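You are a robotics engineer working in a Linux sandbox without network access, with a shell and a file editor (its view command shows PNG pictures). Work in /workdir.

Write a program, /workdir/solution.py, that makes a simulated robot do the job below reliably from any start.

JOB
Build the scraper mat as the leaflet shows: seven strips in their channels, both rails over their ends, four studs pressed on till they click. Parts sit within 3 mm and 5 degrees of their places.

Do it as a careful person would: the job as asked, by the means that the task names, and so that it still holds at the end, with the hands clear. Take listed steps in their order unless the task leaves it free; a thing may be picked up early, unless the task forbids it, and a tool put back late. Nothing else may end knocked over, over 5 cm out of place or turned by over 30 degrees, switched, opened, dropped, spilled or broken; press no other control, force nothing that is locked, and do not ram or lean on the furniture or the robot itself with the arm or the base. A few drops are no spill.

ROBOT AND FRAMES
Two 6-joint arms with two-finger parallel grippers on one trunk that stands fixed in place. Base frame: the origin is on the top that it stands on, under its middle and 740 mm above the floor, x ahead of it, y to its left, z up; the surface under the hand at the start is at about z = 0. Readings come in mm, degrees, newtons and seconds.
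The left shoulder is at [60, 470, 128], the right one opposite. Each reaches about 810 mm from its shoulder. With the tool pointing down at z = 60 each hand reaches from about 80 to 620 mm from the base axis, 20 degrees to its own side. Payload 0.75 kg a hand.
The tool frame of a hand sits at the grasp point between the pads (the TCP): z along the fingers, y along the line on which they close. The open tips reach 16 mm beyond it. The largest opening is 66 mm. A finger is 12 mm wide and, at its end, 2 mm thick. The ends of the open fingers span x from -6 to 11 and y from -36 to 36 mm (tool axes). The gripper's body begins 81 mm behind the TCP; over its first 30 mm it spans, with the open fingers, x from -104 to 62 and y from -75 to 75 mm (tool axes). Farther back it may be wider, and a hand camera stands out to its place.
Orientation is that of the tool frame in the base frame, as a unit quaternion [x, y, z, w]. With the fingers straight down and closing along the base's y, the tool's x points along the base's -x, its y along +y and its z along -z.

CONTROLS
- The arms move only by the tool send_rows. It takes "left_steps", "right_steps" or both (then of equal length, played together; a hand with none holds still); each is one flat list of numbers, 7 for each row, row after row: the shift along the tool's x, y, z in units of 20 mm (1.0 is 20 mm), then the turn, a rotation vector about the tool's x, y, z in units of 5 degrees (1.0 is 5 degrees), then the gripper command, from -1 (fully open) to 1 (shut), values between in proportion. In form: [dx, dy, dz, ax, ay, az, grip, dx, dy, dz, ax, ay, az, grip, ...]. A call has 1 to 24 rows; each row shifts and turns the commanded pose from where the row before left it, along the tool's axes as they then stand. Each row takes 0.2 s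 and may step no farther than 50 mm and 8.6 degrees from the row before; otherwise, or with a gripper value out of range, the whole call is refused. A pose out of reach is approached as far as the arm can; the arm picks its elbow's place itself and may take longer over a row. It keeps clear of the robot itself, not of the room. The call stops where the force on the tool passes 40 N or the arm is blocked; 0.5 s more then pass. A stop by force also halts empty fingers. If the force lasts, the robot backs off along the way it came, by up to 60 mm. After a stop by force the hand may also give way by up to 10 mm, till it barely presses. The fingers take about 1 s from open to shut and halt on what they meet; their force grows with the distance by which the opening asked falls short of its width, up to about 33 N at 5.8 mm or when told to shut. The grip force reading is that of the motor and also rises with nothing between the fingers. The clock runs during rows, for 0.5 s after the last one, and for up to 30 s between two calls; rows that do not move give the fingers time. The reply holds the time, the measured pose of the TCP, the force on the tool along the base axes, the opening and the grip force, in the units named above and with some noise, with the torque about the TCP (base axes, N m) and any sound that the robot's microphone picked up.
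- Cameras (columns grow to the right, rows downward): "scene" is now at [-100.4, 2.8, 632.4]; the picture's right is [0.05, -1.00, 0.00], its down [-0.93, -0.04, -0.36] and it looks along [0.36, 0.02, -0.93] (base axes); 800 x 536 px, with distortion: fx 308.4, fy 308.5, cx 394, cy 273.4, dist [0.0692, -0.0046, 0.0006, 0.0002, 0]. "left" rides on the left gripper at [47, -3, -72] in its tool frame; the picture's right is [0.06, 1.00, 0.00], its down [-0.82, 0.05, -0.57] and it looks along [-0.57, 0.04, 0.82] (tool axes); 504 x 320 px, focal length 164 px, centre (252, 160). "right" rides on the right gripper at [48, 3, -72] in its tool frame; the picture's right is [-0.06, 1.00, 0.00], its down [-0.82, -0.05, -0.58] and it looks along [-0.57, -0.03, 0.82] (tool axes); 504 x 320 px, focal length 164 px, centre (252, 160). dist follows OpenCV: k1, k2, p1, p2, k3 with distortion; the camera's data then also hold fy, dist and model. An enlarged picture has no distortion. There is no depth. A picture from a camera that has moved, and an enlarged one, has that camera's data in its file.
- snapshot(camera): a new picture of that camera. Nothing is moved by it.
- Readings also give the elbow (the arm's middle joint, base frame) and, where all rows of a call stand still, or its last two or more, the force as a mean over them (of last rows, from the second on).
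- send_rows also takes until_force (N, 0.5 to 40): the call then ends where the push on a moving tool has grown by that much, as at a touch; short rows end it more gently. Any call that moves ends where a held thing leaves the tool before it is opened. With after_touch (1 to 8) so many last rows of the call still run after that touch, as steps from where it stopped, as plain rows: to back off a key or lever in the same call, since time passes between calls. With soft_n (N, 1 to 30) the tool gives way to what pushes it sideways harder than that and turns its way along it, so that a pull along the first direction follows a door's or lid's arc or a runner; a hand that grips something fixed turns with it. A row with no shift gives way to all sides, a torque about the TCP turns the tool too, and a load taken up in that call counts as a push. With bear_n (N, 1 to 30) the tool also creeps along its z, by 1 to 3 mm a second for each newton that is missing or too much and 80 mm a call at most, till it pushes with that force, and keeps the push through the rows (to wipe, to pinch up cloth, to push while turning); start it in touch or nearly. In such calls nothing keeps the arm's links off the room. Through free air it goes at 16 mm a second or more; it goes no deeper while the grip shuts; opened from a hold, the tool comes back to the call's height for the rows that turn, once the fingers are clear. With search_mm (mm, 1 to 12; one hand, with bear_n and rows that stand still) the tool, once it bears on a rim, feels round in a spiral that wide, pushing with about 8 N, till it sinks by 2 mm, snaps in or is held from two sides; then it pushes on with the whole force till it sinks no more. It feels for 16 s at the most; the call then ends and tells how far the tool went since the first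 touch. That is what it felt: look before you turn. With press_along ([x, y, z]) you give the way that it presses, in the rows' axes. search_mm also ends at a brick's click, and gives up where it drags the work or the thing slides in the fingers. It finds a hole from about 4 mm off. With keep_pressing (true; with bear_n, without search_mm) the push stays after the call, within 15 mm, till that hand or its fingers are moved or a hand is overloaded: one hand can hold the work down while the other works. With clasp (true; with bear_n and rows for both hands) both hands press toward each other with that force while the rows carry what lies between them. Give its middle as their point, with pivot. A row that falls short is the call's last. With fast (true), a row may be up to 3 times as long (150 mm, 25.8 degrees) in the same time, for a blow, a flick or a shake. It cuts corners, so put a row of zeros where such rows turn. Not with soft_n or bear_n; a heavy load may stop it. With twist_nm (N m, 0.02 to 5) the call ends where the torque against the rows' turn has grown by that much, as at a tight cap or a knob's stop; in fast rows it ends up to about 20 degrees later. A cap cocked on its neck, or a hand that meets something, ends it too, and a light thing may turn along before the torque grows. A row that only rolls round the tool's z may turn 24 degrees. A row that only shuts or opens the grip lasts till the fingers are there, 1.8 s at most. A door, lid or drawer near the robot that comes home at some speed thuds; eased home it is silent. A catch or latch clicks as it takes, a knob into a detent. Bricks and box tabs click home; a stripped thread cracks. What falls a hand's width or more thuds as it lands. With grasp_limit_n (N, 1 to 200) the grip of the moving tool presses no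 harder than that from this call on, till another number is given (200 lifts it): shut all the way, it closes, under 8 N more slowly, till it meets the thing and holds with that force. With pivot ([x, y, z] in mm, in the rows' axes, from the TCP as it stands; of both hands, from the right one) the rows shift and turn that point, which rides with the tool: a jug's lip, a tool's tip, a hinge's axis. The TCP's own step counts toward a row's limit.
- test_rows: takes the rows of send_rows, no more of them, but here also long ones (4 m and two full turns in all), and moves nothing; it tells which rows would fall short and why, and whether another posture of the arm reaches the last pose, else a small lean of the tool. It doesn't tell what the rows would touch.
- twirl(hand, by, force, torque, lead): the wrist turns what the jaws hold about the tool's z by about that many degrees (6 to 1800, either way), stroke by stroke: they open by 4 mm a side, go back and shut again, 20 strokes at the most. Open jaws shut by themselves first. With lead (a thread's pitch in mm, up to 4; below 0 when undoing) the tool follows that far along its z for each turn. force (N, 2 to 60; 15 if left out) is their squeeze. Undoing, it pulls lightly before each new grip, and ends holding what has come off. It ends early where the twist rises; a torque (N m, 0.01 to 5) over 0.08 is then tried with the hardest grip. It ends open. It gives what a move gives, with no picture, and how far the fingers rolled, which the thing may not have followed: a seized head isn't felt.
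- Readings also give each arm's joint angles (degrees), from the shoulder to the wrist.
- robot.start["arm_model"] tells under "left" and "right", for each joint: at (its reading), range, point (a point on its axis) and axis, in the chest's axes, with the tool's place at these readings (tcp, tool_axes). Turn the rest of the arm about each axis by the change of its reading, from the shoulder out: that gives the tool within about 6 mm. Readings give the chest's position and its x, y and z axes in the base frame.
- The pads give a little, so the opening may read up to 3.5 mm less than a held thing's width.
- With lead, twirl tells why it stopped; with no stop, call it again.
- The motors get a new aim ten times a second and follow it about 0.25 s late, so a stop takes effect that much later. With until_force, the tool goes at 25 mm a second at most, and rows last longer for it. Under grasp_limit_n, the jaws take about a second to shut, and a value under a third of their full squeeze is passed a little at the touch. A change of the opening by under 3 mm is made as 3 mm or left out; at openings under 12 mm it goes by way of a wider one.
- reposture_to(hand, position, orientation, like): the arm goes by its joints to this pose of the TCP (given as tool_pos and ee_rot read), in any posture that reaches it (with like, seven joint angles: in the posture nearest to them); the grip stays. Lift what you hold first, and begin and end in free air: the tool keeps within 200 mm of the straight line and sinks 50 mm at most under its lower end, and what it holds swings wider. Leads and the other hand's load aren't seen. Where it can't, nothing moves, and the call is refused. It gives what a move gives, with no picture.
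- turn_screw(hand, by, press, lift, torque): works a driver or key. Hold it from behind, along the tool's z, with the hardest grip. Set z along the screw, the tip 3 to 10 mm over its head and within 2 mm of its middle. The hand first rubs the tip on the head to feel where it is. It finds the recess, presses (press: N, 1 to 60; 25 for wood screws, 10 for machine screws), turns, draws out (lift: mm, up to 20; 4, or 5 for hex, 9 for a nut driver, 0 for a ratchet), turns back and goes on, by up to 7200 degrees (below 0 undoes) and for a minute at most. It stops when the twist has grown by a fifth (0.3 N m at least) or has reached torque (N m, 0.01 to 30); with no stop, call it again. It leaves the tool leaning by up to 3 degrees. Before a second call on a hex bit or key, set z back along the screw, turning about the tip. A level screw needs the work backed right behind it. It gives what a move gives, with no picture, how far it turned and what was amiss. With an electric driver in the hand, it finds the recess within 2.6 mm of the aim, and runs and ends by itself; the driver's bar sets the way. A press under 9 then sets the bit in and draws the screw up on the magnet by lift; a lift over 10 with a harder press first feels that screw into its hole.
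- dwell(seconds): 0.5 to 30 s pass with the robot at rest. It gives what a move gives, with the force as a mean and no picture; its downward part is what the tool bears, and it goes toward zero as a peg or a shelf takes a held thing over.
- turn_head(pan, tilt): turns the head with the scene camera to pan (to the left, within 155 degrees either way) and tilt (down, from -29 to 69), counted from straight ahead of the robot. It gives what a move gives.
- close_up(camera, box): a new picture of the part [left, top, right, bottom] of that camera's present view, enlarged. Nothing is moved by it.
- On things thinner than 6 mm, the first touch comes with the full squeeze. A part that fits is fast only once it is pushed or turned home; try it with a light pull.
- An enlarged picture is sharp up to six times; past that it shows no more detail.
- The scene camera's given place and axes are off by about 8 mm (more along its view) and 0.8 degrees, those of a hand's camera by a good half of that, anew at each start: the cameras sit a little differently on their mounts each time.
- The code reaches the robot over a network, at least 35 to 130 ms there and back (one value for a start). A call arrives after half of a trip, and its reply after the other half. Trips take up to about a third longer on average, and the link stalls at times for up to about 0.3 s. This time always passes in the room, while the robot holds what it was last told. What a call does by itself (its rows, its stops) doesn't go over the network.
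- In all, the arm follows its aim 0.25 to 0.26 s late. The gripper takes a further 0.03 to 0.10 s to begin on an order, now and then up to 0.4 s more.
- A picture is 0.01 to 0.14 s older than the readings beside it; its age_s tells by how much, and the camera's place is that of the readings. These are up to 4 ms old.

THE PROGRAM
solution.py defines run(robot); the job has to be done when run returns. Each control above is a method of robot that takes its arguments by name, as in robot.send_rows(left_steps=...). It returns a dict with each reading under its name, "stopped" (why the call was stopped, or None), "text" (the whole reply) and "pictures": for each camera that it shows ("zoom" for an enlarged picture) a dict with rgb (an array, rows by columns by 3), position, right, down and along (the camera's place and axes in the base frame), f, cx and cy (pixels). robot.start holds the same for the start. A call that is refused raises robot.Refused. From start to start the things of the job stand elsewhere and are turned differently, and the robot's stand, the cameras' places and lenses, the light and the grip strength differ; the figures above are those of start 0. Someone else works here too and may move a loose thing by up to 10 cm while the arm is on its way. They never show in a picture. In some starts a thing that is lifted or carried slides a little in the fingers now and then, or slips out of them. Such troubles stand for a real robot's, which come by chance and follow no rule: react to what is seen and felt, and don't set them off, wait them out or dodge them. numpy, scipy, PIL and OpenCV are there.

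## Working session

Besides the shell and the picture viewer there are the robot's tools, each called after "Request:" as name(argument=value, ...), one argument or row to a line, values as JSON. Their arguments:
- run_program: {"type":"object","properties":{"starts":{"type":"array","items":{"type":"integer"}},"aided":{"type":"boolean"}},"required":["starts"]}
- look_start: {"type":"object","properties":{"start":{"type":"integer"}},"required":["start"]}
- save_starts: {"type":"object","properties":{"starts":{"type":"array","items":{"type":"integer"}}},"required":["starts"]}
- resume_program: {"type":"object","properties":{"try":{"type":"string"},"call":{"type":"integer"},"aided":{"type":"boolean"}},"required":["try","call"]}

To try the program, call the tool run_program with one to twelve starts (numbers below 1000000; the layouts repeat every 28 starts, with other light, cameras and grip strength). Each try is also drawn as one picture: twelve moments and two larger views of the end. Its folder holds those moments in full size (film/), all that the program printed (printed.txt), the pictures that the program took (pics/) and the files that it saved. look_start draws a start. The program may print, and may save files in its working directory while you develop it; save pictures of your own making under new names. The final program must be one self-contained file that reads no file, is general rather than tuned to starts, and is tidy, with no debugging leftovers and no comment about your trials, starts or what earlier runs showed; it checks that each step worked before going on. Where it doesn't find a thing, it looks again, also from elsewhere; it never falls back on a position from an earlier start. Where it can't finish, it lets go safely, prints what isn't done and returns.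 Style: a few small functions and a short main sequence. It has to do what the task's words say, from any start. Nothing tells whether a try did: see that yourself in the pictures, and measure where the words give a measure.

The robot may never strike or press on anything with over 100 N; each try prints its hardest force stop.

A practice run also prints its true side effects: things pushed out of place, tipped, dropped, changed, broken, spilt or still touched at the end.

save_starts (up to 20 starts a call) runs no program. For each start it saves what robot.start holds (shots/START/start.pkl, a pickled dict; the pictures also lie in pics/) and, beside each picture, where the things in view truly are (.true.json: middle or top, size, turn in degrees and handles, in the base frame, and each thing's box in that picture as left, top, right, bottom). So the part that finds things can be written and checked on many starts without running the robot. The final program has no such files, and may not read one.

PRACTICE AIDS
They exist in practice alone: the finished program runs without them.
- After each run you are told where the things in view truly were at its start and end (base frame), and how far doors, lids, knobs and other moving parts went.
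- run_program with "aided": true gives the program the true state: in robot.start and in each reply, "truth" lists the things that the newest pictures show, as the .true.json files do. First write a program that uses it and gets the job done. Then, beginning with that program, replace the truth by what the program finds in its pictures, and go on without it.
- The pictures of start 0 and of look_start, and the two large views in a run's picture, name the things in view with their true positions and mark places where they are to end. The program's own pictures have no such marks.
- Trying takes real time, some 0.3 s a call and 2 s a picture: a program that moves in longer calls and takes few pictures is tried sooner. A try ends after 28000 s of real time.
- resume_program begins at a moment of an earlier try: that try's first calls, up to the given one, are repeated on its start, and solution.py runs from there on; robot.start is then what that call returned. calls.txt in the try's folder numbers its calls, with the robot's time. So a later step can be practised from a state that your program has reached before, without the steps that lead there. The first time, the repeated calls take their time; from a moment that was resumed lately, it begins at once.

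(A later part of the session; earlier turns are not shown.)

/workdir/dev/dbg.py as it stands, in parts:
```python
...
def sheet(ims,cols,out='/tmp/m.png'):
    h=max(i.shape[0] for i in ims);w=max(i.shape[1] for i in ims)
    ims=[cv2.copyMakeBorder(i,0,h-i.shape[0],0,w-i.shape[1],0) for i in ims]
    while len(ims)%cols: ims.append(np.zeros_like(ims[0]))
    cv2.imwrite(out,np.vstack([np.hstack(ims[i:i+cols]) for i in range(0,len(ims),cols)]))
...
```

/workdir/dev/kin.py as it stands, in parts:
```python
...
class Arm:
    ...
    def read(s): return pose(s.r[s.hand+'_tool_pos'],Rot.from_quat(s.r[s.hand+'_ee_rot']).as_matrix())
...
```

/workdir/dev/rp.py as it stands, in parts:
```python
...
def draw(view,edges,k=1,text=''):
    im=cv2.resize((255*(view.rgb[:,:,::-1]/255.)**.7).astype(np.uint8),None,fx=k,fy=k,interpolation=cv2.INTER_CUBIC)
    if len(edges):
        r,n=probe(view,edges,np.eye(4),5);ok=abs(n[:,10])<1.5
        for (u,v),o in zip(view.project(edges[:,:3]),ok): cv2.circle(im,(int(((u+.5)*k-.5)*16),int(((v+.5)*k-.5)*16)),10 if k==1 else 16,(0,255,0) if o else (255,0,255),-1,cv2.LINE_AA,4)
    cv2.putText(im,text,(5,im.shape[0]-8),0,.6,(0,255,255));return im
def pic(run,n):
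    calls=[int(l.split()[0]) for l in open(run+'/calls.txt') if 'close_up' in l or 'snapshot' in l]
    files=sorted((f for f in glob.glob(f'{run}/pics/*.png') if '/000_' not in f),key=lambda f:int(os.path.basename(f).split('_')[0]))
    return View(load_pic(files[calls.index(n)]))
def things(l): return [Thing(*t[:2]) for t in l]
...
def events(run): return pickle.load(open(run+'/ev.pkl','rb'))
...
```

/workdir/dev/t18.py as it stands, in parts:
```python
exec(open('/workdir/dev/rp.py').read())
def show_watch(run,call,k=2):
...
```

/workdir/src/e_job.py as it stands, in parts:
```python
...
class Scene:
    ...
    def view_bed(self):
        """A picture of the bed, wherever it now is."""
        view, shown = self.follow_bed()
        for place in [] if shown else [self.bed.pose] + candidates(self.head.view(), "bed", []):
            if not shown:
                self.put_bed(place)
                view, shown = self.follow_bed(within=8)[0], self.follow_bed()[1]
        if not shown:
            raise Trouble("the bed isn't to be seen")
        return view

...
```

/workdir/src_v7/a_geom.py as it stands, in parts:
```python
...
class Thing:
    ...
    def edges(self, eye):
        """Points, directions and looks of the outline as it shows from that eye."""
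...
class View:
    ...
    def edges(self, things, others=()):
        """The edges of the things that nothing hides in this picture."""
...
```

Request:
run_program(
  starts=[231,253,256,257,258,260,262,264,266,267,269,270],
)

```text
start 231: the program ran to its end; ended at 819 s after 625 calls; force stops 1, the hardest at 40 N; side effects: none; picture: runs/023_start231/film.png
truly, at the start (base frame, mm): grey felt strip middle [322.0, -149.0, 11.0], turned -93.0 degrees; black brush strip middle [301.0, 285.0, 11.0], turned -87.0 degrees; red felt strip middle [357.0, 415.0, 11.0], turned -89.0 degrees; green felt strip middle [486.0, -200.0, 11.0], turned 179.0 degrees; red felt strip middle [340.0, -100.0, 11.0], turned -90.0 degrees; black brush strip middle [383.0, 475.0, 11.0], turned -97.0 degrees; grey felt strip middle [457.0, 360.0, 11.0], turned -84.0 degrees; locking rail middle [299.0, 585.0, 4.0], turned -14.0 degrees; locking rail middle [432.0, -437.0, 4.0], turned -28.0 degrees; yellow press stud middle [246.0, -210.0, 6.0], turned -14.0 degrees; yellow press stud middle [152.0, -11.0, 6.0], turned 83.0 degrees; yellow press stud middle [166.0, -212.0, 6.0], turned -6.0 degrees; yellow press stud middle [320.0, -215.0, 6.0], turned 13.0 degrees; rubber mat bed middle [345.0, 100.0, 14.0], turned -90.0 degrees; leaflet middle [622.0, 87.0, 133.0], turned -89.0 degrees
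truly, at the end (base frame, mm): grey felt strip middle [345.0, -7.0, 16.0], turned -90.0 degrees; black brush strip middle [345.0, 30.0, 16.0], turned -90.0 degrees; red felt strip middle [344.0, 138.0, 16.0], turned -90.0 degrees; green felt strip middle [346.0, 102.0, 16.0], turned -90.0 degrees; red felt strip middle [345.0, 66.0, 16.0], turned 90.0 degrees; black brush strip middle [344.0, 174.0, 16.0], turned -90.0 degrees; grey felt strip middle [344.0, 210.0, 16.0], turned -90.0 degrees; locking rail middle [453.0, 102.0, 16.0], turned -90.0 degrees; locking rail middle [237.0, 102.0, 16.0], turned 90.0 degrees; yellow press stud middle [237.0, 239.0, 26.0], turned -89.0 degrees; yellow press stud middle [453.0, 240.0, 26.0], turned 87.0 degrees; yellow press stud middle [453.0, -36.0, 26.0], turned -7.0 degrees; yellow press stud middle [237.0, -37.0, 26.0], turned 44.0 degrees
brush: stopped in row 1 (left hand): the force on the tool passed its limit at 40 N (the readings are from after the stop); the commanded pose is now the measured one
brush: the hand's camera doesn't show what it should
The mat is built.

start 253: the program ran to its end; ended at 698 s after 528 calls; force stops 0; side effects: none; picture: runs/023_start253/film.png
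truly, at the start (base frame, mm): grey felt strip middle [396.0, -258.0, 11.0], turned -86.0 degrees; black brush strip middle [324.0, 231.0, 11.0], turned -83.0 degrees; red felt strip middle [368.0, 558.0, 11.0], turned 111.0 degrees; green felt strip middle [293.0, -355.0, 11.0], turned -92.0 degrees; red felt strip middle [273.0, -192.0, 11.0], turned -88.0 degrees; black brush strip middle [340.0, 372.0, 11.0], turned -93.0 degrees; grey felt strip middle [361.0, 300.0, 11.0], turned -96.0 degrees; locking rail middle [352.0, 436.0, 4.0], turned -176.0 degrees; locking rail middle [320.0, -474.0, 4.0], turned -16.0 degrees; yellow press stud middle [123.0, -142.0, 6.0], turned -44.0 degrees; yellow press stud middle [588.0, -341.0, 6.0], turned 33.0 degrees; yellow press stud middle [448.0, -195.0, 6.0], turned 63.0 degrees; yellow press stud middle [209.0, -264.0, 6.0], turned 37.0 degrees
truly, at the end (base frame, mm): grey felt strip middle [344.0, -109.0, 16.0], turned -90.0 degrees; black brush strip middle [344.0, -73.0, 16.0], turned 90.0 degrees; red felt strip middle [345.0, 35.0, 16.0], turned 90.0 degrees; green felt strip middle [345.0, -1.0, 16.0], turned -90.0 degrees; red felt strip middle [345.0, -36.0, 16.0], turned -90.0 degrees; black brush strip middle [344.0, 72.0, 16.0], turned -90.0 degrees; grey felt strip middle [344.0, 108.0, 16.0], turned -90.0 degrees; locking rail middle [237.0, 0.0, 16.0], turned 90.0 degrees; locking rail middle [453.0, -1.0, 16.0], turned -90.0 degrees; yellow press stud middle [453.0, 138.0, 26.0], turned 16.0 degrees; yellow press stud middle [237.0, 138.0, 26.0], turned 120.0 degrees; yellow press stud middle [237.0, -138.0, 26.0], turned 37.0 degrees; yellow press stud middle [453.0, -138.0, 26.0], turned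 34.0 degrees
The mat is built.

start 256: the program ran to its end; ended at 832 s after 679 calls; force stops 0; side effects: none; picture: runs/023_start256/film.png
truly, at the start (base frame, mm): grey felt strip middle [365.0, -111.0, 11.0], turned -85.0 degrees; black brush strip middle [315.0, 291.0, 11.0], turned -88.0 degrees; red felt strip middle [340.0, 410.0, 11.0], turned -90.0 degrees; green felt strip middle [339.0, -220.0, 11.0], turned -84.0 degrees; red felt strip middle [122.0, -172.0, 11.0], turned 38.0 degrees; black brush strip middle [349.0, 472.0, 11.0], turned -88.0 degrees; grey felt strip middle [334.0, 355.0, 11.0], turned -96.0 degrees; locking rail middle [374.0, 595.0, 4.0], turned -31.0 degrees; locking rail middle [416.0, -297.0, 4.0], turned 2.0 degrees; yellow press stud middle [127.0, 50.0, 6.0], turned -147.0 degrees; yellow press stud middle [605.0, -134.0, 6.0], turned -41.0 degrees; yellow press stud middle [485.0, -181.0, 6.0], turned -4.0 degrees; yellow press stud middle [307.0, -428.0, 6.0], turned 159.0 degrees; rubber mat bed middle [345.0, 100.0, 14.0], turned -90.0 degrees; leaflet middle [608.0, 215.0, 133.0], turned -85.0 degrees
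truly, at the end (base frame, mm): grey felt strip middle [343.0, -6.0, 16.0], turned -90.0 degrees; black brush strip middle [343.0, 30.0, 16.0], turned -90.0 degrees; red felt strip middle [343.0, 138.0, 16.0], turned -90.0 degrees; green felt strip middle [344.0, 102.0, 16.0], turned 90.0 degrees; red felt strip middle [343.0, 67.0, 16.0], turned 90.0 degrees; black brush strip middle [342.0, 174.0, 16.0], turned -90.0 degrees; grey felt strip middle [342.0, 211.0, 16.0], turned -90.0 degrees; locking rail middle [451.0, 103.0, 16.0], turned -90.0 degrees; locking rail middle [235.0, 102.0, 16.0], turned 90.0 degrees; yellow press stud middle [450.0, 241.0, 26.0], turned -87.0 degrees; yellow press stud middle [236.0, -36.0, 26.0], turned -6.0 degrees; yellow press stud middle [234.0, 240.0, 26.0], turned 83.0 degrees; yellow press stud middle [452.0, -35.0, 26.0], turned 48.0 degrees; leaflet middle [608.0, 215.0, 133.0], turned -85.0 degrees
red: stopped in row 7 (left hand): the held thing left the tool; the commanded pose is now the measured one
brush: it is no longer there
rail: stopped in row 6 (right hand): the held thing left the tool; the commanded pose is now the measured one
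The mat is built.

start 257: the program ran to its end; ended at 685 s after 556 calls; force stops 0; side effects: none; picture: runs/023_start257/film.png
truly, at the start (base frame, mm): grey felt strip middle [167.0, -145.0, 11.0], turned 92.0 degrees; black brush strip middle [349.0, 300.0, 11.0], turned -89.0 degrees; red felt strip middle [358.0, 452.0, 11.0], turned -94.0 degrees; green felt strip middle [449.0, -178.0, 11.0], turned -111.0 degrees; red felt strip middle [186.0, -89.0, 11.0], turned 93.0 degrees; black brush strip middle [330.0, 534.0, 11.0], turned -79.0 degrees; grey felt strip middle [408.0, 359.0, 11.0], turned -85.0 degrees; locking rail middle [437.0, 655.0, 4.0], turned 0.0 degrees; locking rail middle [364.0, -335.0, 4.0], turned 1.0 degrees; yellow press stud middle [329.0, -271.0, 6.0], turned -33.0 degrees; yellow press stud middle [184.0, 27.0, 6.0], turned -146.0 degrees; yellow press stud middle [269.0, -284.0, 6.0], turned 15.0 degrees; yellow press stud middle [500.0, -262.0, 6.0], turned -105.0 degrees; rubber mat bed middle [345.0, 100.0, 14.0], turned -90.0 degrees; leaflet middle [605.0, 103.0, 133.0], turned -91.0 degrees
truly, at the end (base frame, mm): grey felt strip middle [345.0, -7.0, 16.0], turned 90.0 degrees; black brush strip middle [345.0, 30.0, 16.0], turned -90.0 degrees; red felt strip middle [345.0, 138.0, 16.0], turned -90.0 degrees; green felt strip middle [346.0, 102.0, 16.0], turned 90.0 degrees; red felt strip middle [346.0, 65.0, 16.0], turned 90.0 degrees; black brush strip middle [345.0, 174.0, 16.0], turned -90.0 degrees; grey felt strip middle [345.0, 210.0, 16.0], turned -90.0 degrees; locking rail middle [454.0, 102.0, 16.0], turned -90.0 degrees; locking rail middle [238.0, 102.0, 16.0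], turned 90.0 degrees; yellow press stud middle [237.0, 239.0, 26.0], turned 23.0 degrees; yellow press stud middle [453.0, 239.0, 26.0], turned -139.0 degrees; yellow press stud middle [237.0, -37.0, 26.0], turned 17.0 degrees; yellow press stud middle [453.0, -37.0, 26.0], turned -82.0 degrees
The mat is built.

start 258: the program ran to its end; ended at 743 s after 611 calls; force stops 0; side effects: none; picture: runs/023_start258/film.png
truly, at the start (base frame, mm): grey felt strip middle [505.0, -273.0, 11.0], turned -81.0 degrees; black brush strip middle [288.0, 296.0, 11.0], turned -87.0 degrees; red felt strip middle [459.0, 409.0, 11.0], turned -93.0 degrees; green felt strip middle [241.0, -187.0, 11.0], turned -69.0 degrees; red felt strip middle [354.0, -86.0, 11.0], turned -88.0 degrees; black brush strip middle [315.0, 485.0, 11.0], turned -86.0 degrees; grey felt strip middle [397.0, 352.0, 11.0], turned -93.0 degrees; locking rail middle [437.0, 604.0, 4.0], turned -25.0 degrees; locking rail middle [518.0, -376.0, 4.0], turned 179.0 degrees; yellow press stud middle [277.0, -320.0, 6.0], turned -61.0 degrees; yellow press stud middle [96.0, -151.0, 6.0], turned 59.0 degrees; yellow press stud middle [410.0, -197.0, 6.0], turned 26.0 degrees; yellow press stud middle [154.0, -279.0, 6.0], turned 95.0 degrees; rubber mat bed middle [345.0, 100.0, 14.0], turned -90.0 degrees; leaflet middle [602.0, 74.0, 133.0], turned -88.0 degrees
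truly, at the end (base frame, mm): grey felt strip middle [344.0, -7.0, 16.0], turned -90.0 degrees; black brush strip middle [344.0, 29.0, 16.0], turned -90.0 degrees; red felt strip middle [344.0, 137.0, 16.0], turned -90.0 degrees; green felt strip middle [345.0, 101.0, 16.0], turned 90.0 degrees; red felt strip middle [345.0, 65.0, 16.0], turned 90.0 degrees; black brush strip middle [344.0, 173.0, 16.0], turned -90.0 degrees; grey felt strip middle [344.0, 210.0, 16.0], turned -90.0 degrees; locking rail middle [453.0, 101.0, 16.0], turned -90.0 degrees; locking rail middle [236.0, 101.0, 16.0], turned -90.0 degrees; yellow press stud middle [237.0, -37.0, 26.0], turned -42.0 degrees; yellow press stud middle [452.0, 240.0, 26.0], turned 119.0 degrees; yellow press stud middle [453.0, -36.0, 26.0], turned 47.0 degrees; yellow press stud middle [236.0, 239.0, 26.0], turned 151.0 degrees
The mat is built.

start 260: the program ran to its end; ended at 811 s after 645 calls; force stops 0; side effects: none; picture: runs/023_start260/film.png
truly, at the start (base frame, mm): grey felt strip middle [377.0, -186.0, 11.0], turned -71.0 degrees; black brush strip middle [318.0, 308.0, 11.0], turned -88.0 degrees; red felt strip middle [358.0, 419.0, 11.0], turned -90.0 degrees; green felt strip middle [68.0, -202.0, 11.0], turned -175.0 degrees; red felt strip middle [365.0, -91.0, 11.0], turned -97.0 degrees; black brush strip middle [303.0, 491.0, 11.0], turned -73.0 degrees; grey felt strip middle [353.0, 374.0, 11.0], turned -87.0 degrees; locking rail middle [501.0, 592.0, 4.0], turned -1.0 degrees; locking rail middle [360.0, -325.0, 4.0], turned 0.0 degrees; yellow press stud middle [211.0, -140.0, 6.0], turned -79.0 degrees; yellow press stud middle [330.0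, -278.0, 6.0], turned -3.0 degrees; yellow press stud middle [530.0, -280.0, 6.0], turned -117.0 degrees; yellow press stud middle [420.0, -430.0, 6.0], turned 50.0 degrees; rubber mat bed middle [345.0, 100.0, 14.0], turned -90.0 degrees; leaflet middle [611.0, 213.0, 133.0], turned -94.0 degrees
truly, at the end (base frame, mm): grey felt strip middle [344.0, -7.0, 16.0], turned -90.0 degrees; black brush strip middle [344.0, 30.0, 16.0], turned -90.0 degrees; red felt strip middle [345.0, 137.0, 16.0], turned -90.0 degrees; green felt strip middle [345.0, 101.0, 16.0], turned -90.0 degrees; red felt strip middle [344.0, 66.0, 16.0], turned 90.0 degrees; black brush strip middle [344.0, 174.0, 16.0], turned -90.0 degrees; grey felt strip middle [344.0, 209.0, 16.0], turned -90.0 degrees; locking rail middle [453.0, 101.0, 16.0], turned -90.0 degrees; locking rail middle [236.0, 101.0, 16.0], turned 90.0 degrees; yellow press stud middle [453.0, 239.0, 26.0], turned -19.0 degrees; yellow press stud middle [237.0, -37.0, 26.0], turned 31.0 degrees; yellow press stud middle [237.0, 239.0, 26.0], turned -60.0 degrees; yellow press stud middle [453.0, -37.0, 26.0], turned 105.0 degrees
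stud: it is no longer there
stud: the arm doesn't get there
The mat is built.

start 262: the program ran to its end; ended at 812 s after 640 calls; force stops 1, the hardest at 40 N; side effects: none; picture: runs/023_start262/film.png
truly, at the start (base frame, mm): grey felt strip middle [354.0, -148.0, 11.0], turned -88.0 degrees; black brush strip middle [348.0, 306.0, 11.0], turned -88.0 degrees; red felt strip middle [327.0, 418.0, 11.0], turned -99.0 degrees; green felt strip middle [315.0, -214.0, 11.0], turned -92.0 degrees; red felt strip middle [501.0, -95.0, 11.0], turned 0.0 degrees; black brush strip middle [326.0, 504.0, 11.0], turned 88.0 degrees; grey felt strip middle [317.0, 358.0, 11.0], turned -90.0 degrees; locking rail middle [296.0, 625.0, 4.0], turned -151.0 degrees; locking rail middle [379.0, -319.0, 4.0], turned 1.0 degrees; yellow press stud middle [577.0, -149.0, 6.0], turned 173.0 degrees; yellow press stud middle [96.0, 6.0, 6.0], turned 15.0 degrees; yellow press stud middle [169.0, -61.0, 6.0], turned -76.0 degrees; yellow press stud middle [386.0, -266.0, 6.0], turned -140.0 degrees; rubber mat bed middle [345.0, 100.0, 14.0], turned -90.0 degrees; leaflet middle [629.0, 100.0, 133.0], turned -90.0 degrees
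truly, at the end (base frame, mm): grey felt strip middle [344.0, -7.0, 16.0], turned -90.0 degrees; black brush strip middle [344.0, 30.0, 16.0], turned -90.0 degrees; red felt strip middle [345.0, 137.0, 16.0], turned -90.0 degrees; green felt strip middle [345.0, 102.0, 16.0], turned 90.0 degrees; red felt strip middle [345.0, 65.0, 16.0], turned 90.0 degrees; black brush strip middle [344.0, 174.0, 16.0], turned 90.0 degrees; grey felt strip middle [344.0, 210.0, 16.0], turned -90.0 degrees; locking rail middle [453.0, 101.0, 16.0], turned 90.0 degrees; locking rail middle [237.0, 102.0, 16.0], turned 90.0 degrees; yellow press stud middle [236.0, -36.0, 26.0], turned 52.0 degrees; yellow press stud middle [237.0, 240.0, 26.0], turned -47.0 degrees; yellow press stud middle [453.0, 240.0, 26.0], turned -51.0 degrees; yellow press stud middle [452.0, -36.0, 26.0], turned -109.0 degrees
brush: stopped in row 1 (left hand): the force on the tool passed its limit at 40 N (the readings are from after the stop); the commanded pose is now the measured one
brush: it is no longer there
The mat is built.

start 264: the program ran to its end; ended at 761 s after 596 calls; force stops 0; side effects: none; picture: runs/023_start264/film.png
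truly, at the start (base frame, mm): grey felt strip middle [322.0, -166.0, 11.0], turned -92.0 degrees; black brush strip middle [336.0, 291.0, 11.0], turned -91.0 degrees; red felt strip middle [316.0, 406.0, 11.0], turned 92.0 degrees; green felt strip middle [340.0, -210.0, 11.0], turned -90.0 degrees; red felt strip middle [336.0, -101.0, 11.0], turned -96.0 degrees; black brush strip middle [432.0, 463.0, 11.0], turned -84.0 degrees; grey felt strip middle [359.0, 340.0, 11.0], turned -90.0 degrees; locking rail middle [378.0, 550.0, 4.0], turned -6.0 degrees; locking rail middle [179.0, -274.0, 4.0], turned -173.0 degrees; yellow press stud middle [301.0, -355.0, 6.0], turned -105.0 degrees; yellow press stud middle [380.0, -294.0, 6.0], turned 69.0 degrees; yellow press stud middle [318.0, -419.0, 6.0], turned -74.0 degrees; yellow press stud middle [228.0, -428.0, 6.0], turned -104.0 degrees; rubber mat bed middle [345.0, 100.0, 14.0], turned -90.0 degrees; leaflet middle [618.0, 114.0, 133.0], turned -91.0 degrees
truly, at the end (base frame, mm): grey felt strip middle [346.0, -11.0, 16.0], turned -89.0 degrees; black brush strip middle [346.0, 25.0, 16.0], turned -89.0 degrees; red felt strip middle [343.0, 133.0, 16.0], turned 91.0 degrees; green felt strip middle [345.0, 97.0, 16.0], turned 91.0 degrees; red felt strip middle [345.0, 61.0, 16.0], turned 91.0 degrees; black brush strip middle [343.0, 169.0, 16.0], turned -89.0 degrees; grey felt strip middle [343.0, 205.0, 16.0], turned -89.0 degrees; locking rail middle [453.0, 99.0, 16.0], turned -89.0 degrees; locking rail middle [237.0, 94.0, 16.0], turned -89.0 degrees; yellow press stud middle [455.0, -39.0, 26.0], turned -81.0 degrees; yellow press stud middle [234.0, 233.0, 26.0], turned 42.0 degrees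; yellow press stud middle [450.0, 237.0, 26.0], turned -75.0 degrees; yellow press stud middle [239.0, -43.0, 26.0], turned -41.0 degrees
stud: the hand's camera doesn't show what it should
The mat is built.

start 266: the program ran to its end; ended at 740 s after 580 calls; force stops 0; side effects: none; picture: runs/023_start266/film.png
truly, at the start (base frame, mm): grey felt strip middle [340.0, -155.0, 11.0], turned -90.0 degrees; black brush strip middle [296.0, 307.0, 11.0], turned -98.0 degrees; red felt strip middle [412.0, 512.0, 11.0], turned 89.0 degrees; green felt strip middle [172.0, -157.0, 11.0], turned -6.0 degrees; red felt strip middle [500.0, -66.0, 11.0], turned -179.0 degrees; black brush strip middle [318.0, 468.0, 11.0], turned -88.0 degrees; grey felt strip middle [275.0, 378.0, 11.0], turned -94.0 degrees; locking rail middle [258.0, 575.0, 4.0], turned 177.0 degrees; locking rail middle [360.0, -349.0, 4.0], turned -170.0 degrees; yellow press stud middle [419.0, -97.0, 6.0], turned -145.0 degrees; yellow press stud middle [565.0, -212.0, 6.0], turned -8.0 degrees; yellow press stud middle [266.0, -95.0, 6.0], turned -179.0 degrees; yellow press stud middle [327.0, -244.0, 6.0], turned -100.0 degrees; rubber mat bed middle [345.0, 100.0, 14.0], turned -90.0 degrees; leaflet middle [626.0, 105.0, 133.0], turned -90.0 degrees
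truly, at the end (base frame, mm): grey felt strip middle [345.0, -7.0, 16.0], turned -90.0 degrees; black brush strip middle [345.0, 30.0, 16.0], turned -90.0 degrees; red felt strip middle [346.0, 137.0, 16.0], turned 90.0 degrees; green felt strip middle [345.0, 102.0, 16.0], turned 90.0 degrees; red felt strip middle [346.0, 66.0, 16.0], turned -90.0 degrees; black brush strip middle [345.0, 174.0, 16.0], turned -90.0 degrees; grey felt strip middle [345.0, 209.0, 16.0], turned -90.0 degrees; locking rail middle [258.0, 575.0, 4.0], turned 177.0 degrees; locking rail middle [362.0, -368.0, 4.0], turned -169.0 degrees; yellow press stud middle [419.0, -97.0, 6.0], turned -145.0 degrees; yellow press stud middle [565.0, -212.0, 6.0], turned -8.0 degrees; yellow press stud middle [266.0, -95.0, 6.0], turned -179.0 degrees; yellow press stud middle [327.0, -244.0, 6.0], turned -100.0 degrees
green: the hand's camera doesn't show what it should
green: the hand's camera doesn't show what it should
rail: the grasp has missed
rail: the hand's camera doesn't show what it should
rail: the grasp has missed
rail: the grasp has missed
rail: the hand's camera doesn't show what it should
rail: the grasp has missed
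rail: the grasp has missed
rail: the grasp has missed
rail: the grasp has missed
rail: the grasp has missed
rail: the grasp has missed
rail: the grasp has missed
rail: the grasp has missed
rail: the grasp has missed
rail: the grasp has missed
rail: the grasp has missed
rail: the grasp has missed
rail: the grasp has missed
rail: the grasp has missed
rail: the grasp has missed
Not done: rail, rail, stud, stud, stud, stud

start 267: the program ran to its end; ended at 821 s after 638 calls; force stops 0; side effects: none; picture: runs/023_start267/film.png
truly, at the start (base frame, mm): grey felt strip middle [301.0, -154.0, 11.0], turned -87.0 degrees; black brush strip middle [338.0, 304.0, 11.0], turned -92.0 degrees; red felt strip middle [352.0, 419.0, 11.0], turned -92.0 degrees; green felt strip middle [419.0, -239.0, 11.0], turned 101.0 degrees; red felt strip middle [333.0, -94.0, 11.0], turned 85.0 degrees; black brush strip middle [327.0, 591.0, 11.0], turned 89.0 degrees; grey felt strip middle [320.0, 361.0, 11.0], turned -96.0 degrees; locking rail middle [322.0, 502.0, 4.0], turned -11.0 degrees; locking rail middle [460.0, -352.0, 4.0], turned -2.0 degrees; yellow press stud middle [275.0, -344.0, 6.0], turned 136.0 degrees; yellow press stud middle [149.0, -207.0, 6.0], turned -143.0 degrees; yellow press stud middle [460.0, -162.0, 6.0], turned -52.0 degrees; yellow press stud middle [195.0, -227.0, 6.0], turned -94.0 degrees; rubber mat bed middle [345.0, 100.0, 14.0], turned -90.0 degrees; leaflet middle [621.0, 118.0, 133.0], turned -88.0 degrees
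truly, at the end (base frame, mm): grey felt strip middle [345.0, -8.0, 16.0], turned -90.0 degrees; black brush strip middle [345.0, 28.0, 16.0], turned -90.0 degrees; red felt strip middle [345.0, 136.0, 16.0], turned -90.0 degrees; green felt strip middle [346.0, 100.0, 16.0], turned -90.0 degrees; red felt strip middle [346.0, 64.0, 16.0], turned -90.0 degrees; black brush strip middle [345.0, 172.0, 16.0], turned 90.0 degrees; grey felt strip middle [345.0, 208.0, 16.0], turned -90.0 degrees; locking rail middle [453.0, 100.0, 16.0], turned -90.0 degrees; locking rail middle [237.0, 101.0, 16.0], turned 90.0 degrees; yellow press stud middle [454.0, 238.0, 26.0], turned 106.0 degrees; yellow press stud middle [237.0, -38.0, 26.0], turned -142.0 degrees; yellow press stud middle [453.0, -38.0, 26.0], turned -36.0 degrees; yellow press stud middle [238.0, 238.0, 26.0], turned -154.0 degrees
green: it is no longer there
stud: the grasp has missed
The mat is built.

start 269: the program ran to its end; ended at 788 s after 619 calls; force stops 0; side effects: none; picture: runs/023_start269/film.png
truly, at the start (base frame, mm): grey felt strip middle [383.0, -161.0, 11.0], turned -95.0 degrees; black brush strip middle [365.0, 290.0, 11.0], turned -88.0 degrees; red felt strip middle [364.0, 408.0, 11.0], turned -94.0 degrees; green felt strip middle [380.0, -217.0, 11.0], turned -88.0 degrees; red felt strip middle [264.0, -100.0, 11.0], turned -88.0 degrees; black brush strip middle [389.0, 473.0, 11.0], turned -86.0 degrees; grey felt strip middle [394.0, 348.0, 11.0], turned -88.0 degrees; locking rail middle [399.0, 562.0, 4.0], turned -15.0 degrees; locking rail middle [366.0, -458.0, 4.0], turned 6.0 degrees; yellow press stud middle [229.0, -284.0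, 6.0], turned 122.0 degrees; yellow press stud middle [166.0, -303.0, 6.0], turned 163.0 degrees; yellow press stud middle [156.0, -255.0, 6.0], turned -68.0 degrees; yellow press stud middle [96.0, -70.0, 6.0], turned -112.0 degrees; rubber mat bed middle [345.0, 100.0, 14.0], turned -90.0 degrees; leaflet middle [617.0, 90.0, 133.0], turned -90.0 degrees
truly, at the end (base frame, mm): grey felt strip middle [345.0, -7.0, 16.0], turned -90.0 degrees; black brush strip middle [345.0, 29.0, 16.0], turned -90.0 degrees; red felt strip middle [345.0, 137.0, 16.0], turned -90.0 degrees; green felt strip middle [346.0, 101.0, 16.0], turned 90.0 degrees; red felt strip middle [345.0, 65.0, 16.0], turned 90.0 degrees; black brush strip middle [345.0, 173.0, 16.0], turned -90.0 degrees; grey felt strip middle [345.0, 210.0, 16.0], turned -90.0 degrees; locking rail middle [454.0, 101.0, 16.0], turned -90.0 degrees; locking rail middle [237.0, 101.0, 16.0], turned 90.0 degrees; yellow press stud middle [453.0, -37.0, 26.0], turned 149.0 degrees; yellow press stud middle [237.0, -37.0, 26.0], turned 165.0 degrees; yellow press stud middle [237.0, 239.0, 26.0], turned -4.0 degrees; yellow press stud middle [453.0, 239.0, 26.0], turned 6.0 degrees
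red: it is no longer there
grey: stopped in row 6 (right hand): the held thing left the tool; the commanded pose is now the measured one
The mat is built.

start 270: the program ran to its end; ended at 715 s after 528 calls; force stops 0; side effects: none; picture: runs/023_start270/film.png
truly, at the start (base frame, mm): grey felt strip middle [374.0, -151.0, 11.0], turned -84.0 degrees; black brush strip middle [384.0, 297.0, 11.0], turned -92.0 degrees; red felt strip middle [315.0, 408.0, 11.0], turned -90.0 degrees; green felt strip middle [180.0, -212.0, 11.0], turned -90.0 degrees; red felt strip middle [356.0, -92.0, 11.0], turned -91.0 degrees; black brush strip middle [368.0, 482.0, 11.0], turned -103.0 degrees; grey felt strip middle [321.0, 353.0, 11.0], turned -95.0 degrees; locking rail middle [290.0, 566.0, 4.0], turned -3.0 degrees; locking rail middle [406.0, -393.0, 4.0], turned -149.0 degrees; yellow press stud middle [175.0, -54.0, 6.0], turned 3.0 degrees; yellow press stud middle [440.0, -249.0, 6.0], turned 119.0 degrees; yellow press stud middle [116.0, -40.0, 6.0], turned -138.0 degrees; yellow press stud middle [83.0, -307.0, 6.0], turned -50.0 degrees; rubber mat bed middle [345.0, 100.0, 14.0], turned -90.0 degrees; leaflet middle [616.0, 86.0, 133.0], turned -89.0 degrees
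truly, at the end (base frame, mm): grey felt strip middle [345.0, -7.0, 16.0], turned -90.0 degrees; black brush strip middle [345.0, 29.0, 16.0], turned -90.0 degrees; red felt strip middle [345.0, 137.0, 16.0], turned -90.0 degrees; green felt strip middle [346.0, 102.0, 16.0], turned 90.0 degrees; red felt strip middle [345.0, 66.0, 16.0], turned 90.0 degrees; black brush strip middle [344.0, 174.0, 16.0], turned -90.0 degrees; grey felt strip middle [344.0, 210.0, 16.0], turned -90.0 degrees; locking rail middle [454.0, 101.0, 16.0], turned -90.0 degrees; locking rail middle [237.0, 101.0, 16.0], turned -90.0 degrees; yellow press stud middle [237.0, 239.0, 26.0], turned 3.0 degrees; yellow press stud middle [453.0, -36.0, 26.0], turned 142.0 degrees; yellow press stud middle [453.0, 240.0, 26.0], turned -137.0 degrees; yellow press stud middle [237.0, -37.0, 26.0], turned -73.0 degrees
The mat is built.
```

```bash
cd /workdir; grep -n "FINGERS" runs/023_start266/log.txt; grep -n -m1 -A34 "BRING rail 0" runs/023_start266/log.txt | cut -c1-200
```

```text
4:[7] FINGERS left None [-4.5 -0.2  1.2  0.  -0.1  0.3]
8:[14] FINGERS right None [ 3.6 -2.4 -0.8  0.4  0.   0.2]
645:[307] BRING rail 0
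646-[308]   refit leaflet match 1.00 1.00 moved [-0.25 -0.17  0.    0.   -0.    0.05] at [533.2  99.2   0.    0.    0.   -0.6]
647-[308]   refit rail match 1.00 1.00 moved [-0.54  0.57 -0.   -0.    0.    0.01] at [ 358.1 -354.2   -0.     0.     0.     9.4]
648-[308]   refit stud match 1.00 1.00 moved [-0.04 -0.08 -0.    0.    0.    0.  ] at [ 326.4 -249.7    0.    -0.    -0.    -1.8]
649-[308]   refit stud match 1.00 1.00 moved [ 0.03 -0.06 -0.    0.    0.    0.  ] at [ 418.3 -102.3    0.    -0.    -0.     0.3]
650-[308]   refit stud match 1.00 1.00 moved [-0.03 -0.12 -0.   -0.   -0.    0.  ] at [266.  -99.9   0.    0.    0.   -2. ]
651-[308]   refit stud match 1.00 1.00 moved [ 0.04 -0.05 -0.    0.    0.    0.  ] at [ 564.4 -217.9    0.    -0.    -0.    -2.1]
652-[309]   recognise rail [300. 568.  -3.] -> 0.0 0.00
653-[310]   recognise rail [ 356. -356.    9.] -> 7.2 1.00 rail [ 353.2 -349.7   12.5    1.1    1.5    8.4] q0 askew
654-[310] PICK right rail [ 353.2 -349.7   12.5    1.1    1.5    8.4] q0 askew cost 8.2 hold [  0.    0.    0.1   0.  -12.    0. ] goal [130.  60.   0.   0.   0.  90.]
655-[311]   r 12 at [ 354.1 -350.9   77.9] off [ 0.8 -1.2  3.2] [ 0.1 -0.3 -0.2] dq [-0.26 -0.43 -0.18  0.04  0.32 -0.08] F [ 1.7 -0.6  5.5] gap 43.0 0.1 t 377.8
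656-[312]   learn r 200 match 0.94 0.58 237 shift [ 0.6  4.1 -2.2] [-0.09 -0.97  0.47] 
657-[312]   learn r 1 match 0.94 0.58 233 shift [-0.3  0.1 -0.3] [-0.04 -0.31  0.01] 
658-[312]   refit rail match 1.00 0.93 moved [ 0.78 -0.82 -1.24  0.09 -0.2   0.16] at [ 354.  -350.3    7.3    1.2    1.3    8.6]
659-[313]   r 3 at [ 352.8 -351.    28.6] off [ 0.2 -0.2  0.4] [ 0.  -0.1  0.4] dq [-0.1  -0.11  0.06  0.11 -0.11 -0.56] F [1.4 1.9 5.9] gap 43.0 0.1 t 379.2
660-[314]   learn r 200 match 0.92 0.53 216 shift [ 0.5 -0.3  0.3] [-0.01 -0.22 -0.02] 
661-[314]   learn r 1 match 0.92 0.53 215 shift [-0. -0.  0.] [-0.01 -0.06 -0.  ] 
662-[314]   refit rail match 1.00 0.88 moved [ 0.28 -0.29 -0.4  -0.06 -0.05  0.03] at [ 354.3 -350.6    6.9    1.2    1.2    8.6]
663-[315]   r 4 at [ 354.3 -350.5   10.7] off [-0.   0.1 -0.3] [ 0.2 -0.  -0.3] dq [-0.04  0.01  0.07  0.15 -0.15  0.13] F [ 2.6 -0.4  6.2] gap 43.0 0.1 t 380.7
664-[316]   r 1 at [ 353.5 -350.9    9.7] off [-0.9 -0.3 -1. ] [-0.1  0.2 -0. ] dq [0.  0.1 0.1 0.  0.  0. ] F [-0.4 -0.1  4.7] gap 0.0 21.7 t 382.1
665-[317]   r 1 at [ 352.9 -351.     9. ] off [-1.4 -0.5 -1.6] [-0.2  0.3 -0.2] dq [ 0.1  0.2  0.1 -0.2  0.1  0.4] F [ 1.7 -0.6  5.2] gap 43.4 0.1 t 383.4
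666-[317] TROUBLE in pick the grasp has missed
667-[317] TROUBLE in bring the grasp has missed
668-[317] RECOVER
669-[318]   r 8 at [ 351.7 -351.3   83.4] off [-1.2 -0.3 -1.6] [-0.3 -0.1  0.1] dq [ 0.3  -0.09  0.44 -0.51 -0.34  0.42] F [ 0.5 -0.3 -8.4] gap 43.4 0.1 t 385.6
670-[320]   r 11 at [ 299.1 -471.1  275.3] off [-0.9 -1.1 -4.7] [-0.2  0.4 -0.3] dq [-0.12 -0.06  0.98 -0.17 -0.49  0.12] F [-8.4  0.6 -9.9] gap 43.4 0.2 t 389.4
671-[321]   refit bed match 1.00 1.00 moved [-0.  0. -0.  0.  0.  0.] at [345.7  95.8  -0.    0.    0.   -0.2]
672-[321]   refit rail match 0.40 0.72 moved [ 1.45  6.59 -0.    0.   -0.   -0.04] at [447.1  96.8  12.    0.   -0.   89.7]
673-[321]   refit rail match 0.87 0.79 moved [ 0.58 -1.8  -9.38  1.78  0.73 -0.69] at [455.5  95.9   2.6   0.8   2.   89.1]
674-[321] SEATED rail False
675-[321] BRING rail 1
676-[322]   refit leaflet match 1.00 1.00 moved [-0.19 -0.21  0.    0.   -0.   -0.02] at [533.3  99.2   0.    0.    0.   -0.6]
677-[322]   refit rail match 1.00 1.00 moved [-0.7   0.56 -0.   -0.    0.    0.05] at [ 357.9 -354.2   -0.     0.     0.     9.4]
678-[322]   refit stud match 1.00 1.00 moved [-0.03 -0.08 -0.    0.    0.    0.  ] at [ 326.4 -249.7    0.    -0.    -0.    -1.8]
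679-[322]   refit stud match 1.00 1.00 moved [ 0.02 -0.06 -0.    0.    0.    0.  ] at [ 418.2 -102.3    0.    -0.    -0.     0.3]
```

```bash
cd /workdir && grep -E "PICK|learn r (200|1) |learn l (200|1) " runs/023_start266/log.txt | cut -c1-150 | head -60
```

```text
[40] PICK right green [ 172.2 -161.6   11.     0.    -0.    84.1] q0  cost 5.3 hold [0. 0. 1. 0. 0. 0.] goal [130.   0.   0.   0.   0.  90.]
[42]   learn r 200 match 0.00 0.00 1031 shift [0. 0. 0.] [ 0. -0.  0.] 
[49] PICK right green [ 172.2 -161.6   11.     0.    -0.    84.1] q0  cost 5.3 hold [0. 0. 1. 0. 0. 0.] goal [130.   0.   0.   0.   0.  90.]
[51]   learn r 200 match 0.66 0.75 1046 shift [0.5 7.7 3.1] [-1.05  1.15  1.57] 
[51]   learn r 1 match 0.72 0.77 919 shift [-0.1 -0.1 -0.2] [ 0.05 -0.04  0.01] 
[54]   learn r 200 match 0.00 0.00 562 shift [0. 0. 0.] [ 0.  0. -0.] 
[59] PICK right green [ 172.6 -161.5   11.     0.    -0.    84. ] q0  cost 6.0 hold [0. 0. 1. 0. 0. 0.] goal [170. -40.   0.   0.   0.  90.]
[61]   learn r 200 match 0.90 0.96 988 shift [-2.2 -4.4 -1. ] [ 2.3  -1.53  0.64] 
[61]   learn r 1 match 0.89 0.95 1090 shift [-0.  -0.1 -0.7] [ 0.06 -0.16 -0.01] 
[64]   learn r 200 match 0.92 0.98 537 shift [-0.5 -0.2 -0.8] [-0.06 -0.01  0.16] 
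[64]   learn r 1 match 0.92 0.98 526 shift [ 0.   0.  -0.1] [ 0.01 -0.01  0.02] 
[69] PICK -> [ 1.   0.  -0.7  0.   0.   0. ]
[71]   learn r 200 match 0.96 0.99 424 shift [1.2 0.4 0.6] [ 0.02  0.01 -0.27] [ 0.  0. -0.  0.  0.  0.]
[71]   learn r 1 match 0.96 0.98 440 shift [-0.1  0.1  0.2] [-0.02  0.02 -0.03] [ 0.  0. -0.  0.  0.  0.]
[80] PICK left green [169.3 -39.6  11.    0.    0.  -89.8] q0  cost 1.0 hold [0. 0. 1. 0. 0. 0.] goal [345.3  94.5   5.   -0.    0.   -0.2]
[83]   learn l 200 match 1.00 0.96 380 shift [ 9.   3.9 -0.6] [ 2.75 -2.29  2.  ] 
[83]   learn l 1 match 1.00 0.99 449 shift [-0.1  0.2  0.2] [ 0.07  0.03 -0.02] 
[85]   learn l 200 match 1.00 0.97 256 shift [ 0.   0.2 -0. ] [ 0.06  0.06 -0.04] 
[85]   learn l 1 match 1.00 0.97 256 shift [0.  0.  0.1] [ 0.01  0.03 -0.01] 
[88] PICK -> [ 2.7  0.   4.   0.  -0.5  0. ]
[91]   learn l 200 match 1.00 0.98 257 shift [ 3.6 -5.2  0.8] [ 0.34 -0.03  0.17] [ 0.  0.  0.  0. -0.  0.]
[91]   learn l 1 match 1.00 0.99 261 shift [ 0.2 -0.  -0. ] [ 0.02 -0.    0.01] [ 0.  0.  0.  0. -0.  0.]
[94]   learn l 200 match 0.99 0.99 229 shift [-0.9 -0.4 -1.4] [ 0.1   0.36 -0.14] [ 0.1  0.   0.  -0.   0.  -0. ]
[94]   learn l 1 match 0.99 0.99 223 shift [ 0.  -0.1 -0.1] [ 0.01  0.06 -0.02] [-0.1  0.   0.  -0.  -0.  -0. ]
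[109] PICK left red [414.9 507.2  11.   -0.   -0.   -1.1] q0  cost 0.2 hold [0. 0. 1. 0. 0. 0.] goal [345.6 131.    5.   -0.    0.   -0.2]
[111]   learn l 200 match 0.96 0.93 233 shift [ 4.  -1.   0.1] [ 0.07 -0.1  -0.25] 
[111]   learn l 1 match 0.96 0.92 225 shift [ 0.1 -0.  -0. ] [ 0.01  0.05 -0.02] 
[113]   learn l 200 match 0.93 0.96 163 shift [-0.3 -0.1 -0.2] [-0.02  0.1   0.01] 
[113]   learn l 1 match 0.93 0.96 164 shift [-0. -0. -0.] [0.01 0.03 0.01] 
[116] PICK -> [ 0.5  0.   2.   0.  -0.1  0. ]
[119]   learn l 200 match 0.88 0.96 269 shift [0.9 0.5 1.1] [-0.3  -0.06  0.12] [ 0.  0.  0.  0. -0.  0.]
[119]   learn l 1 match 1.00 0.96 276 shift [ 0.1  0.1 -0. ] [-0.03  0.02  0.01] [ 0.  0.  0.  0. -0.  0.]
[122]   learn l 200 match 0.89 0.86 284 shift [-0.2 -0.  -0.2] [ 0.03  0.03 -0.  ] [ 0.  0.  0. -0.  0. -0.]
[122]   learn l 1 match 0.89 0.85 285 shift [-0. -0. -0.] [ 0.  0. -0.] [-0.  0.  0. -0.  0. -0.]
[139] PICK right red [500.4 -71.9  11.    0.   -0.  -89.7] q0  cost 11.1 hold [   0.     0.     1.6  -18.5   23.2 -176. ] goal [170.  40.   0.  -0.  -
[141]   learn r 200 match 0.95 0.98 350 shift [ 0.2 -2.7 -1.5] [-0.5   0.05 -0.15] 
[141]   learn r 1 match 0.95 0.98 360 shift [-0.  0.  0.] [-0.01 -0.01 -0.  ] 
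[143]   learn r 200 match 0.92 0.97 442 shift [-0.1  0.2 -0. ] [-0.   -0.05  0.02] 
[143]   learn r 1 match 0.90 0.97 442 shift [-0.  0.  0.] [ 0.   -0.03  0.  ] 
[146] PICK -> [-1.2  0.   3.9 -0.  -0.1  0. ]
[148]   learn r 200 match 0.90 0.90 389 shift [-1.1  1.   1.1] [0.31 0.19 0.04] [ 0. -0.  0.  0.  0. -0.]
[148]   learn r 1 match 0.89 0.90 386 shift [ 0. -0.  0.] [0.01 0.03 0.01] [ 0. -0.  0.  0.  0. -0.]
[158] PICK left red [170.3  40.6  11.   -0.   -0.  -90. ] q0  cost 0.3 hold [0. 0. 1. 0. 0. 0.] goal [345.7  59.    5.    0.    0.   -0.3]
[160]   learn l 200 match 0.78 0.96 496 shift [-0.6  0.4 -1.1] [-0.05 -0.08 -0.13] 
[160]   learn l 1 match 0.78 0.96 493 shift [-0.   0.  -0.1] [-0.02 -0.02 -0.  ] 
[163]   learn l 200 match 0.89 0.97 342 shift [ 0.   0.1 -0.6] [ 0.11  0.   -0.07] 
[163]   learn l 1 match 0.89 0.97 343 shift [ 0.  -0.  -0.1] [ 0.01  0.   -0.01] 
[167] PICK -> [0.2 0.  1.5 0.  0.1 0. ]
[170]   learn l 200 match 0.94 0.84 318 shift [ 0.5 -0.9  1.2] [ 0.4  -0.14  0.23] [0. 0. 0. 0. 0. 0.]
[170]   learn l 1 match 0.94 0.84 319 shift [ 0.2 -0.1 -0. ] [0.06 0.02 0.05] [0. 0. 0. 0. 0. 0.]
[173]   learn l 200 match 0.97 0.93 250 shift [ 0.2  0.1 -0.3] [-0.08  0.   -0.08] [-0.1 -0.  -0.  -0.  -0.1  0. ]
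[173]   learn l 1 match 0.97 0.93 249 shift [ 0.1  0.  -0. ] [-0.04 -0.   -0.02] [-0. -0. -0. -0. -0.  0.]
[188] PICK left brush [320.4 463.   11.    0.   -0.    1.3] q0  cost 0.2 hold [0. 0. 1. 0. 0. 0.] goal [346.4 167.    5.    0.    0.   -0.2]
[190]   learn l 200 match 0.94 0.99 292 shift [-0.5  0.7  0.4] [-0.16 -0.12 -0.01] 
[190]   learn l 1 match 0.94 0.99 295 shift [-0.   0.  -0.1] [-0.03 -0.01 -0.  ] 
[192]   learn l 200 match 0.99 0.99 166 shift [-0.3 -0.3  0.4] [ 0.03  0.04 -0.03] 
[192]   learn l 1 match 0.99 1.00 168 shift [-0.2 -0.   0.1] [ 0.05  0.02 -0.02] 
[195] PICK -> [-1.6  0.   0.2  0.   0.2  0. ]
[198]   learn l 200 match 0.98 0.96 314 shift [ 0.9  0.6 -1.1] [-0.33  0.05  0.13] [ 0.  0.  0.  0. -0.  0.]
[198]   learn l 1 match 0.98 0.96 312 shift [ 0.3  0.1 -0.1] [-0.06  0.03  0.  ] [ 0.  0.  0.  0. -0.  0.]
```

```bash
cd /workdir && grep -E "recognise rail" runs/023_start266/log.txt | cut -c1-150 | head -14; cat > dev/t21.py <<'EOF'
exec(open('/workdir/dev/rp.py').read())
run='runs/023_start266'
evs=[e for e in events(run) if e['what']=='recognise' and e['kind']=='rail' and e['call'] in (309,)]
ims=[]
for e in evs:
    c,p,s=e['view'];v=pic(run,c);v.pose=p
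    t=Thing('rail',e['place']);ims.append(draw(v,v.edges([t],things(e['others'])),1,str(c)))
e=[e for e in events(run) if e['what']=='candidates' and e['call']==308 and e['kind']=='rail'][0]
c,p,s=e['view'];v=pic(run,c);v.pose=p
ims.append(draw(v,v.edges([Thing('rail',f) for f in e['found']],[]),1,str(c)))
sheet(ims,2)
EOF
python3 dev/t21.py
```

```text
[29]   recognise rail [300. 568.  -3.] -> 0.0 0.00
[30]   recognise rail [ 356. -356.    9.] -> 7.8 1.00 rail [ 358.7 -354.6    4.     0.     0.     9.3] q0 
[31]   recognise rail [460. 840.   0.] -> 0.0 0.00
[32]   recognise rail [528. 752.   0.] -> 0.0 0.00
[33]   recognise rail [476. 752.   0.] -> 0.0 0.00
[34]   recognise rail [ 436. -848.    0.] -> 0.0 0.00
[35]   recognise rail [ 216. -796.  -30.] -> 0.0 0.00
[36]   recognise rail [ 744. -340.  -90.] -> 0.0 0.00
[48]   recognise rail [300. 568.  -3.] -> 0.0 0.00
[49]   recognise rail [ 356. -356.    9.] -> 7.2 1.00 rail [ 353.3 -349.8   12.5    1.1    1.4    8.4] q0 askew
[108]   recognise rail [296. 568.  -3.] -> 0.0 0.00
[109]   recognise rail [ 356. -356.    9.] -> 7.2 1.00 rail [ 350.7 -347.4   16.5    2.1    2.     8.1] q0 askew
[138]   recognise rail [300. 568.  -3.] -> 0.0 0.00
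[139]   recognise rail [ 356. -356.    9.] -> 7.2 1.00 rail [ 350.7 -347.4   16.6    2.1    2.     8.1] q0 askew
```

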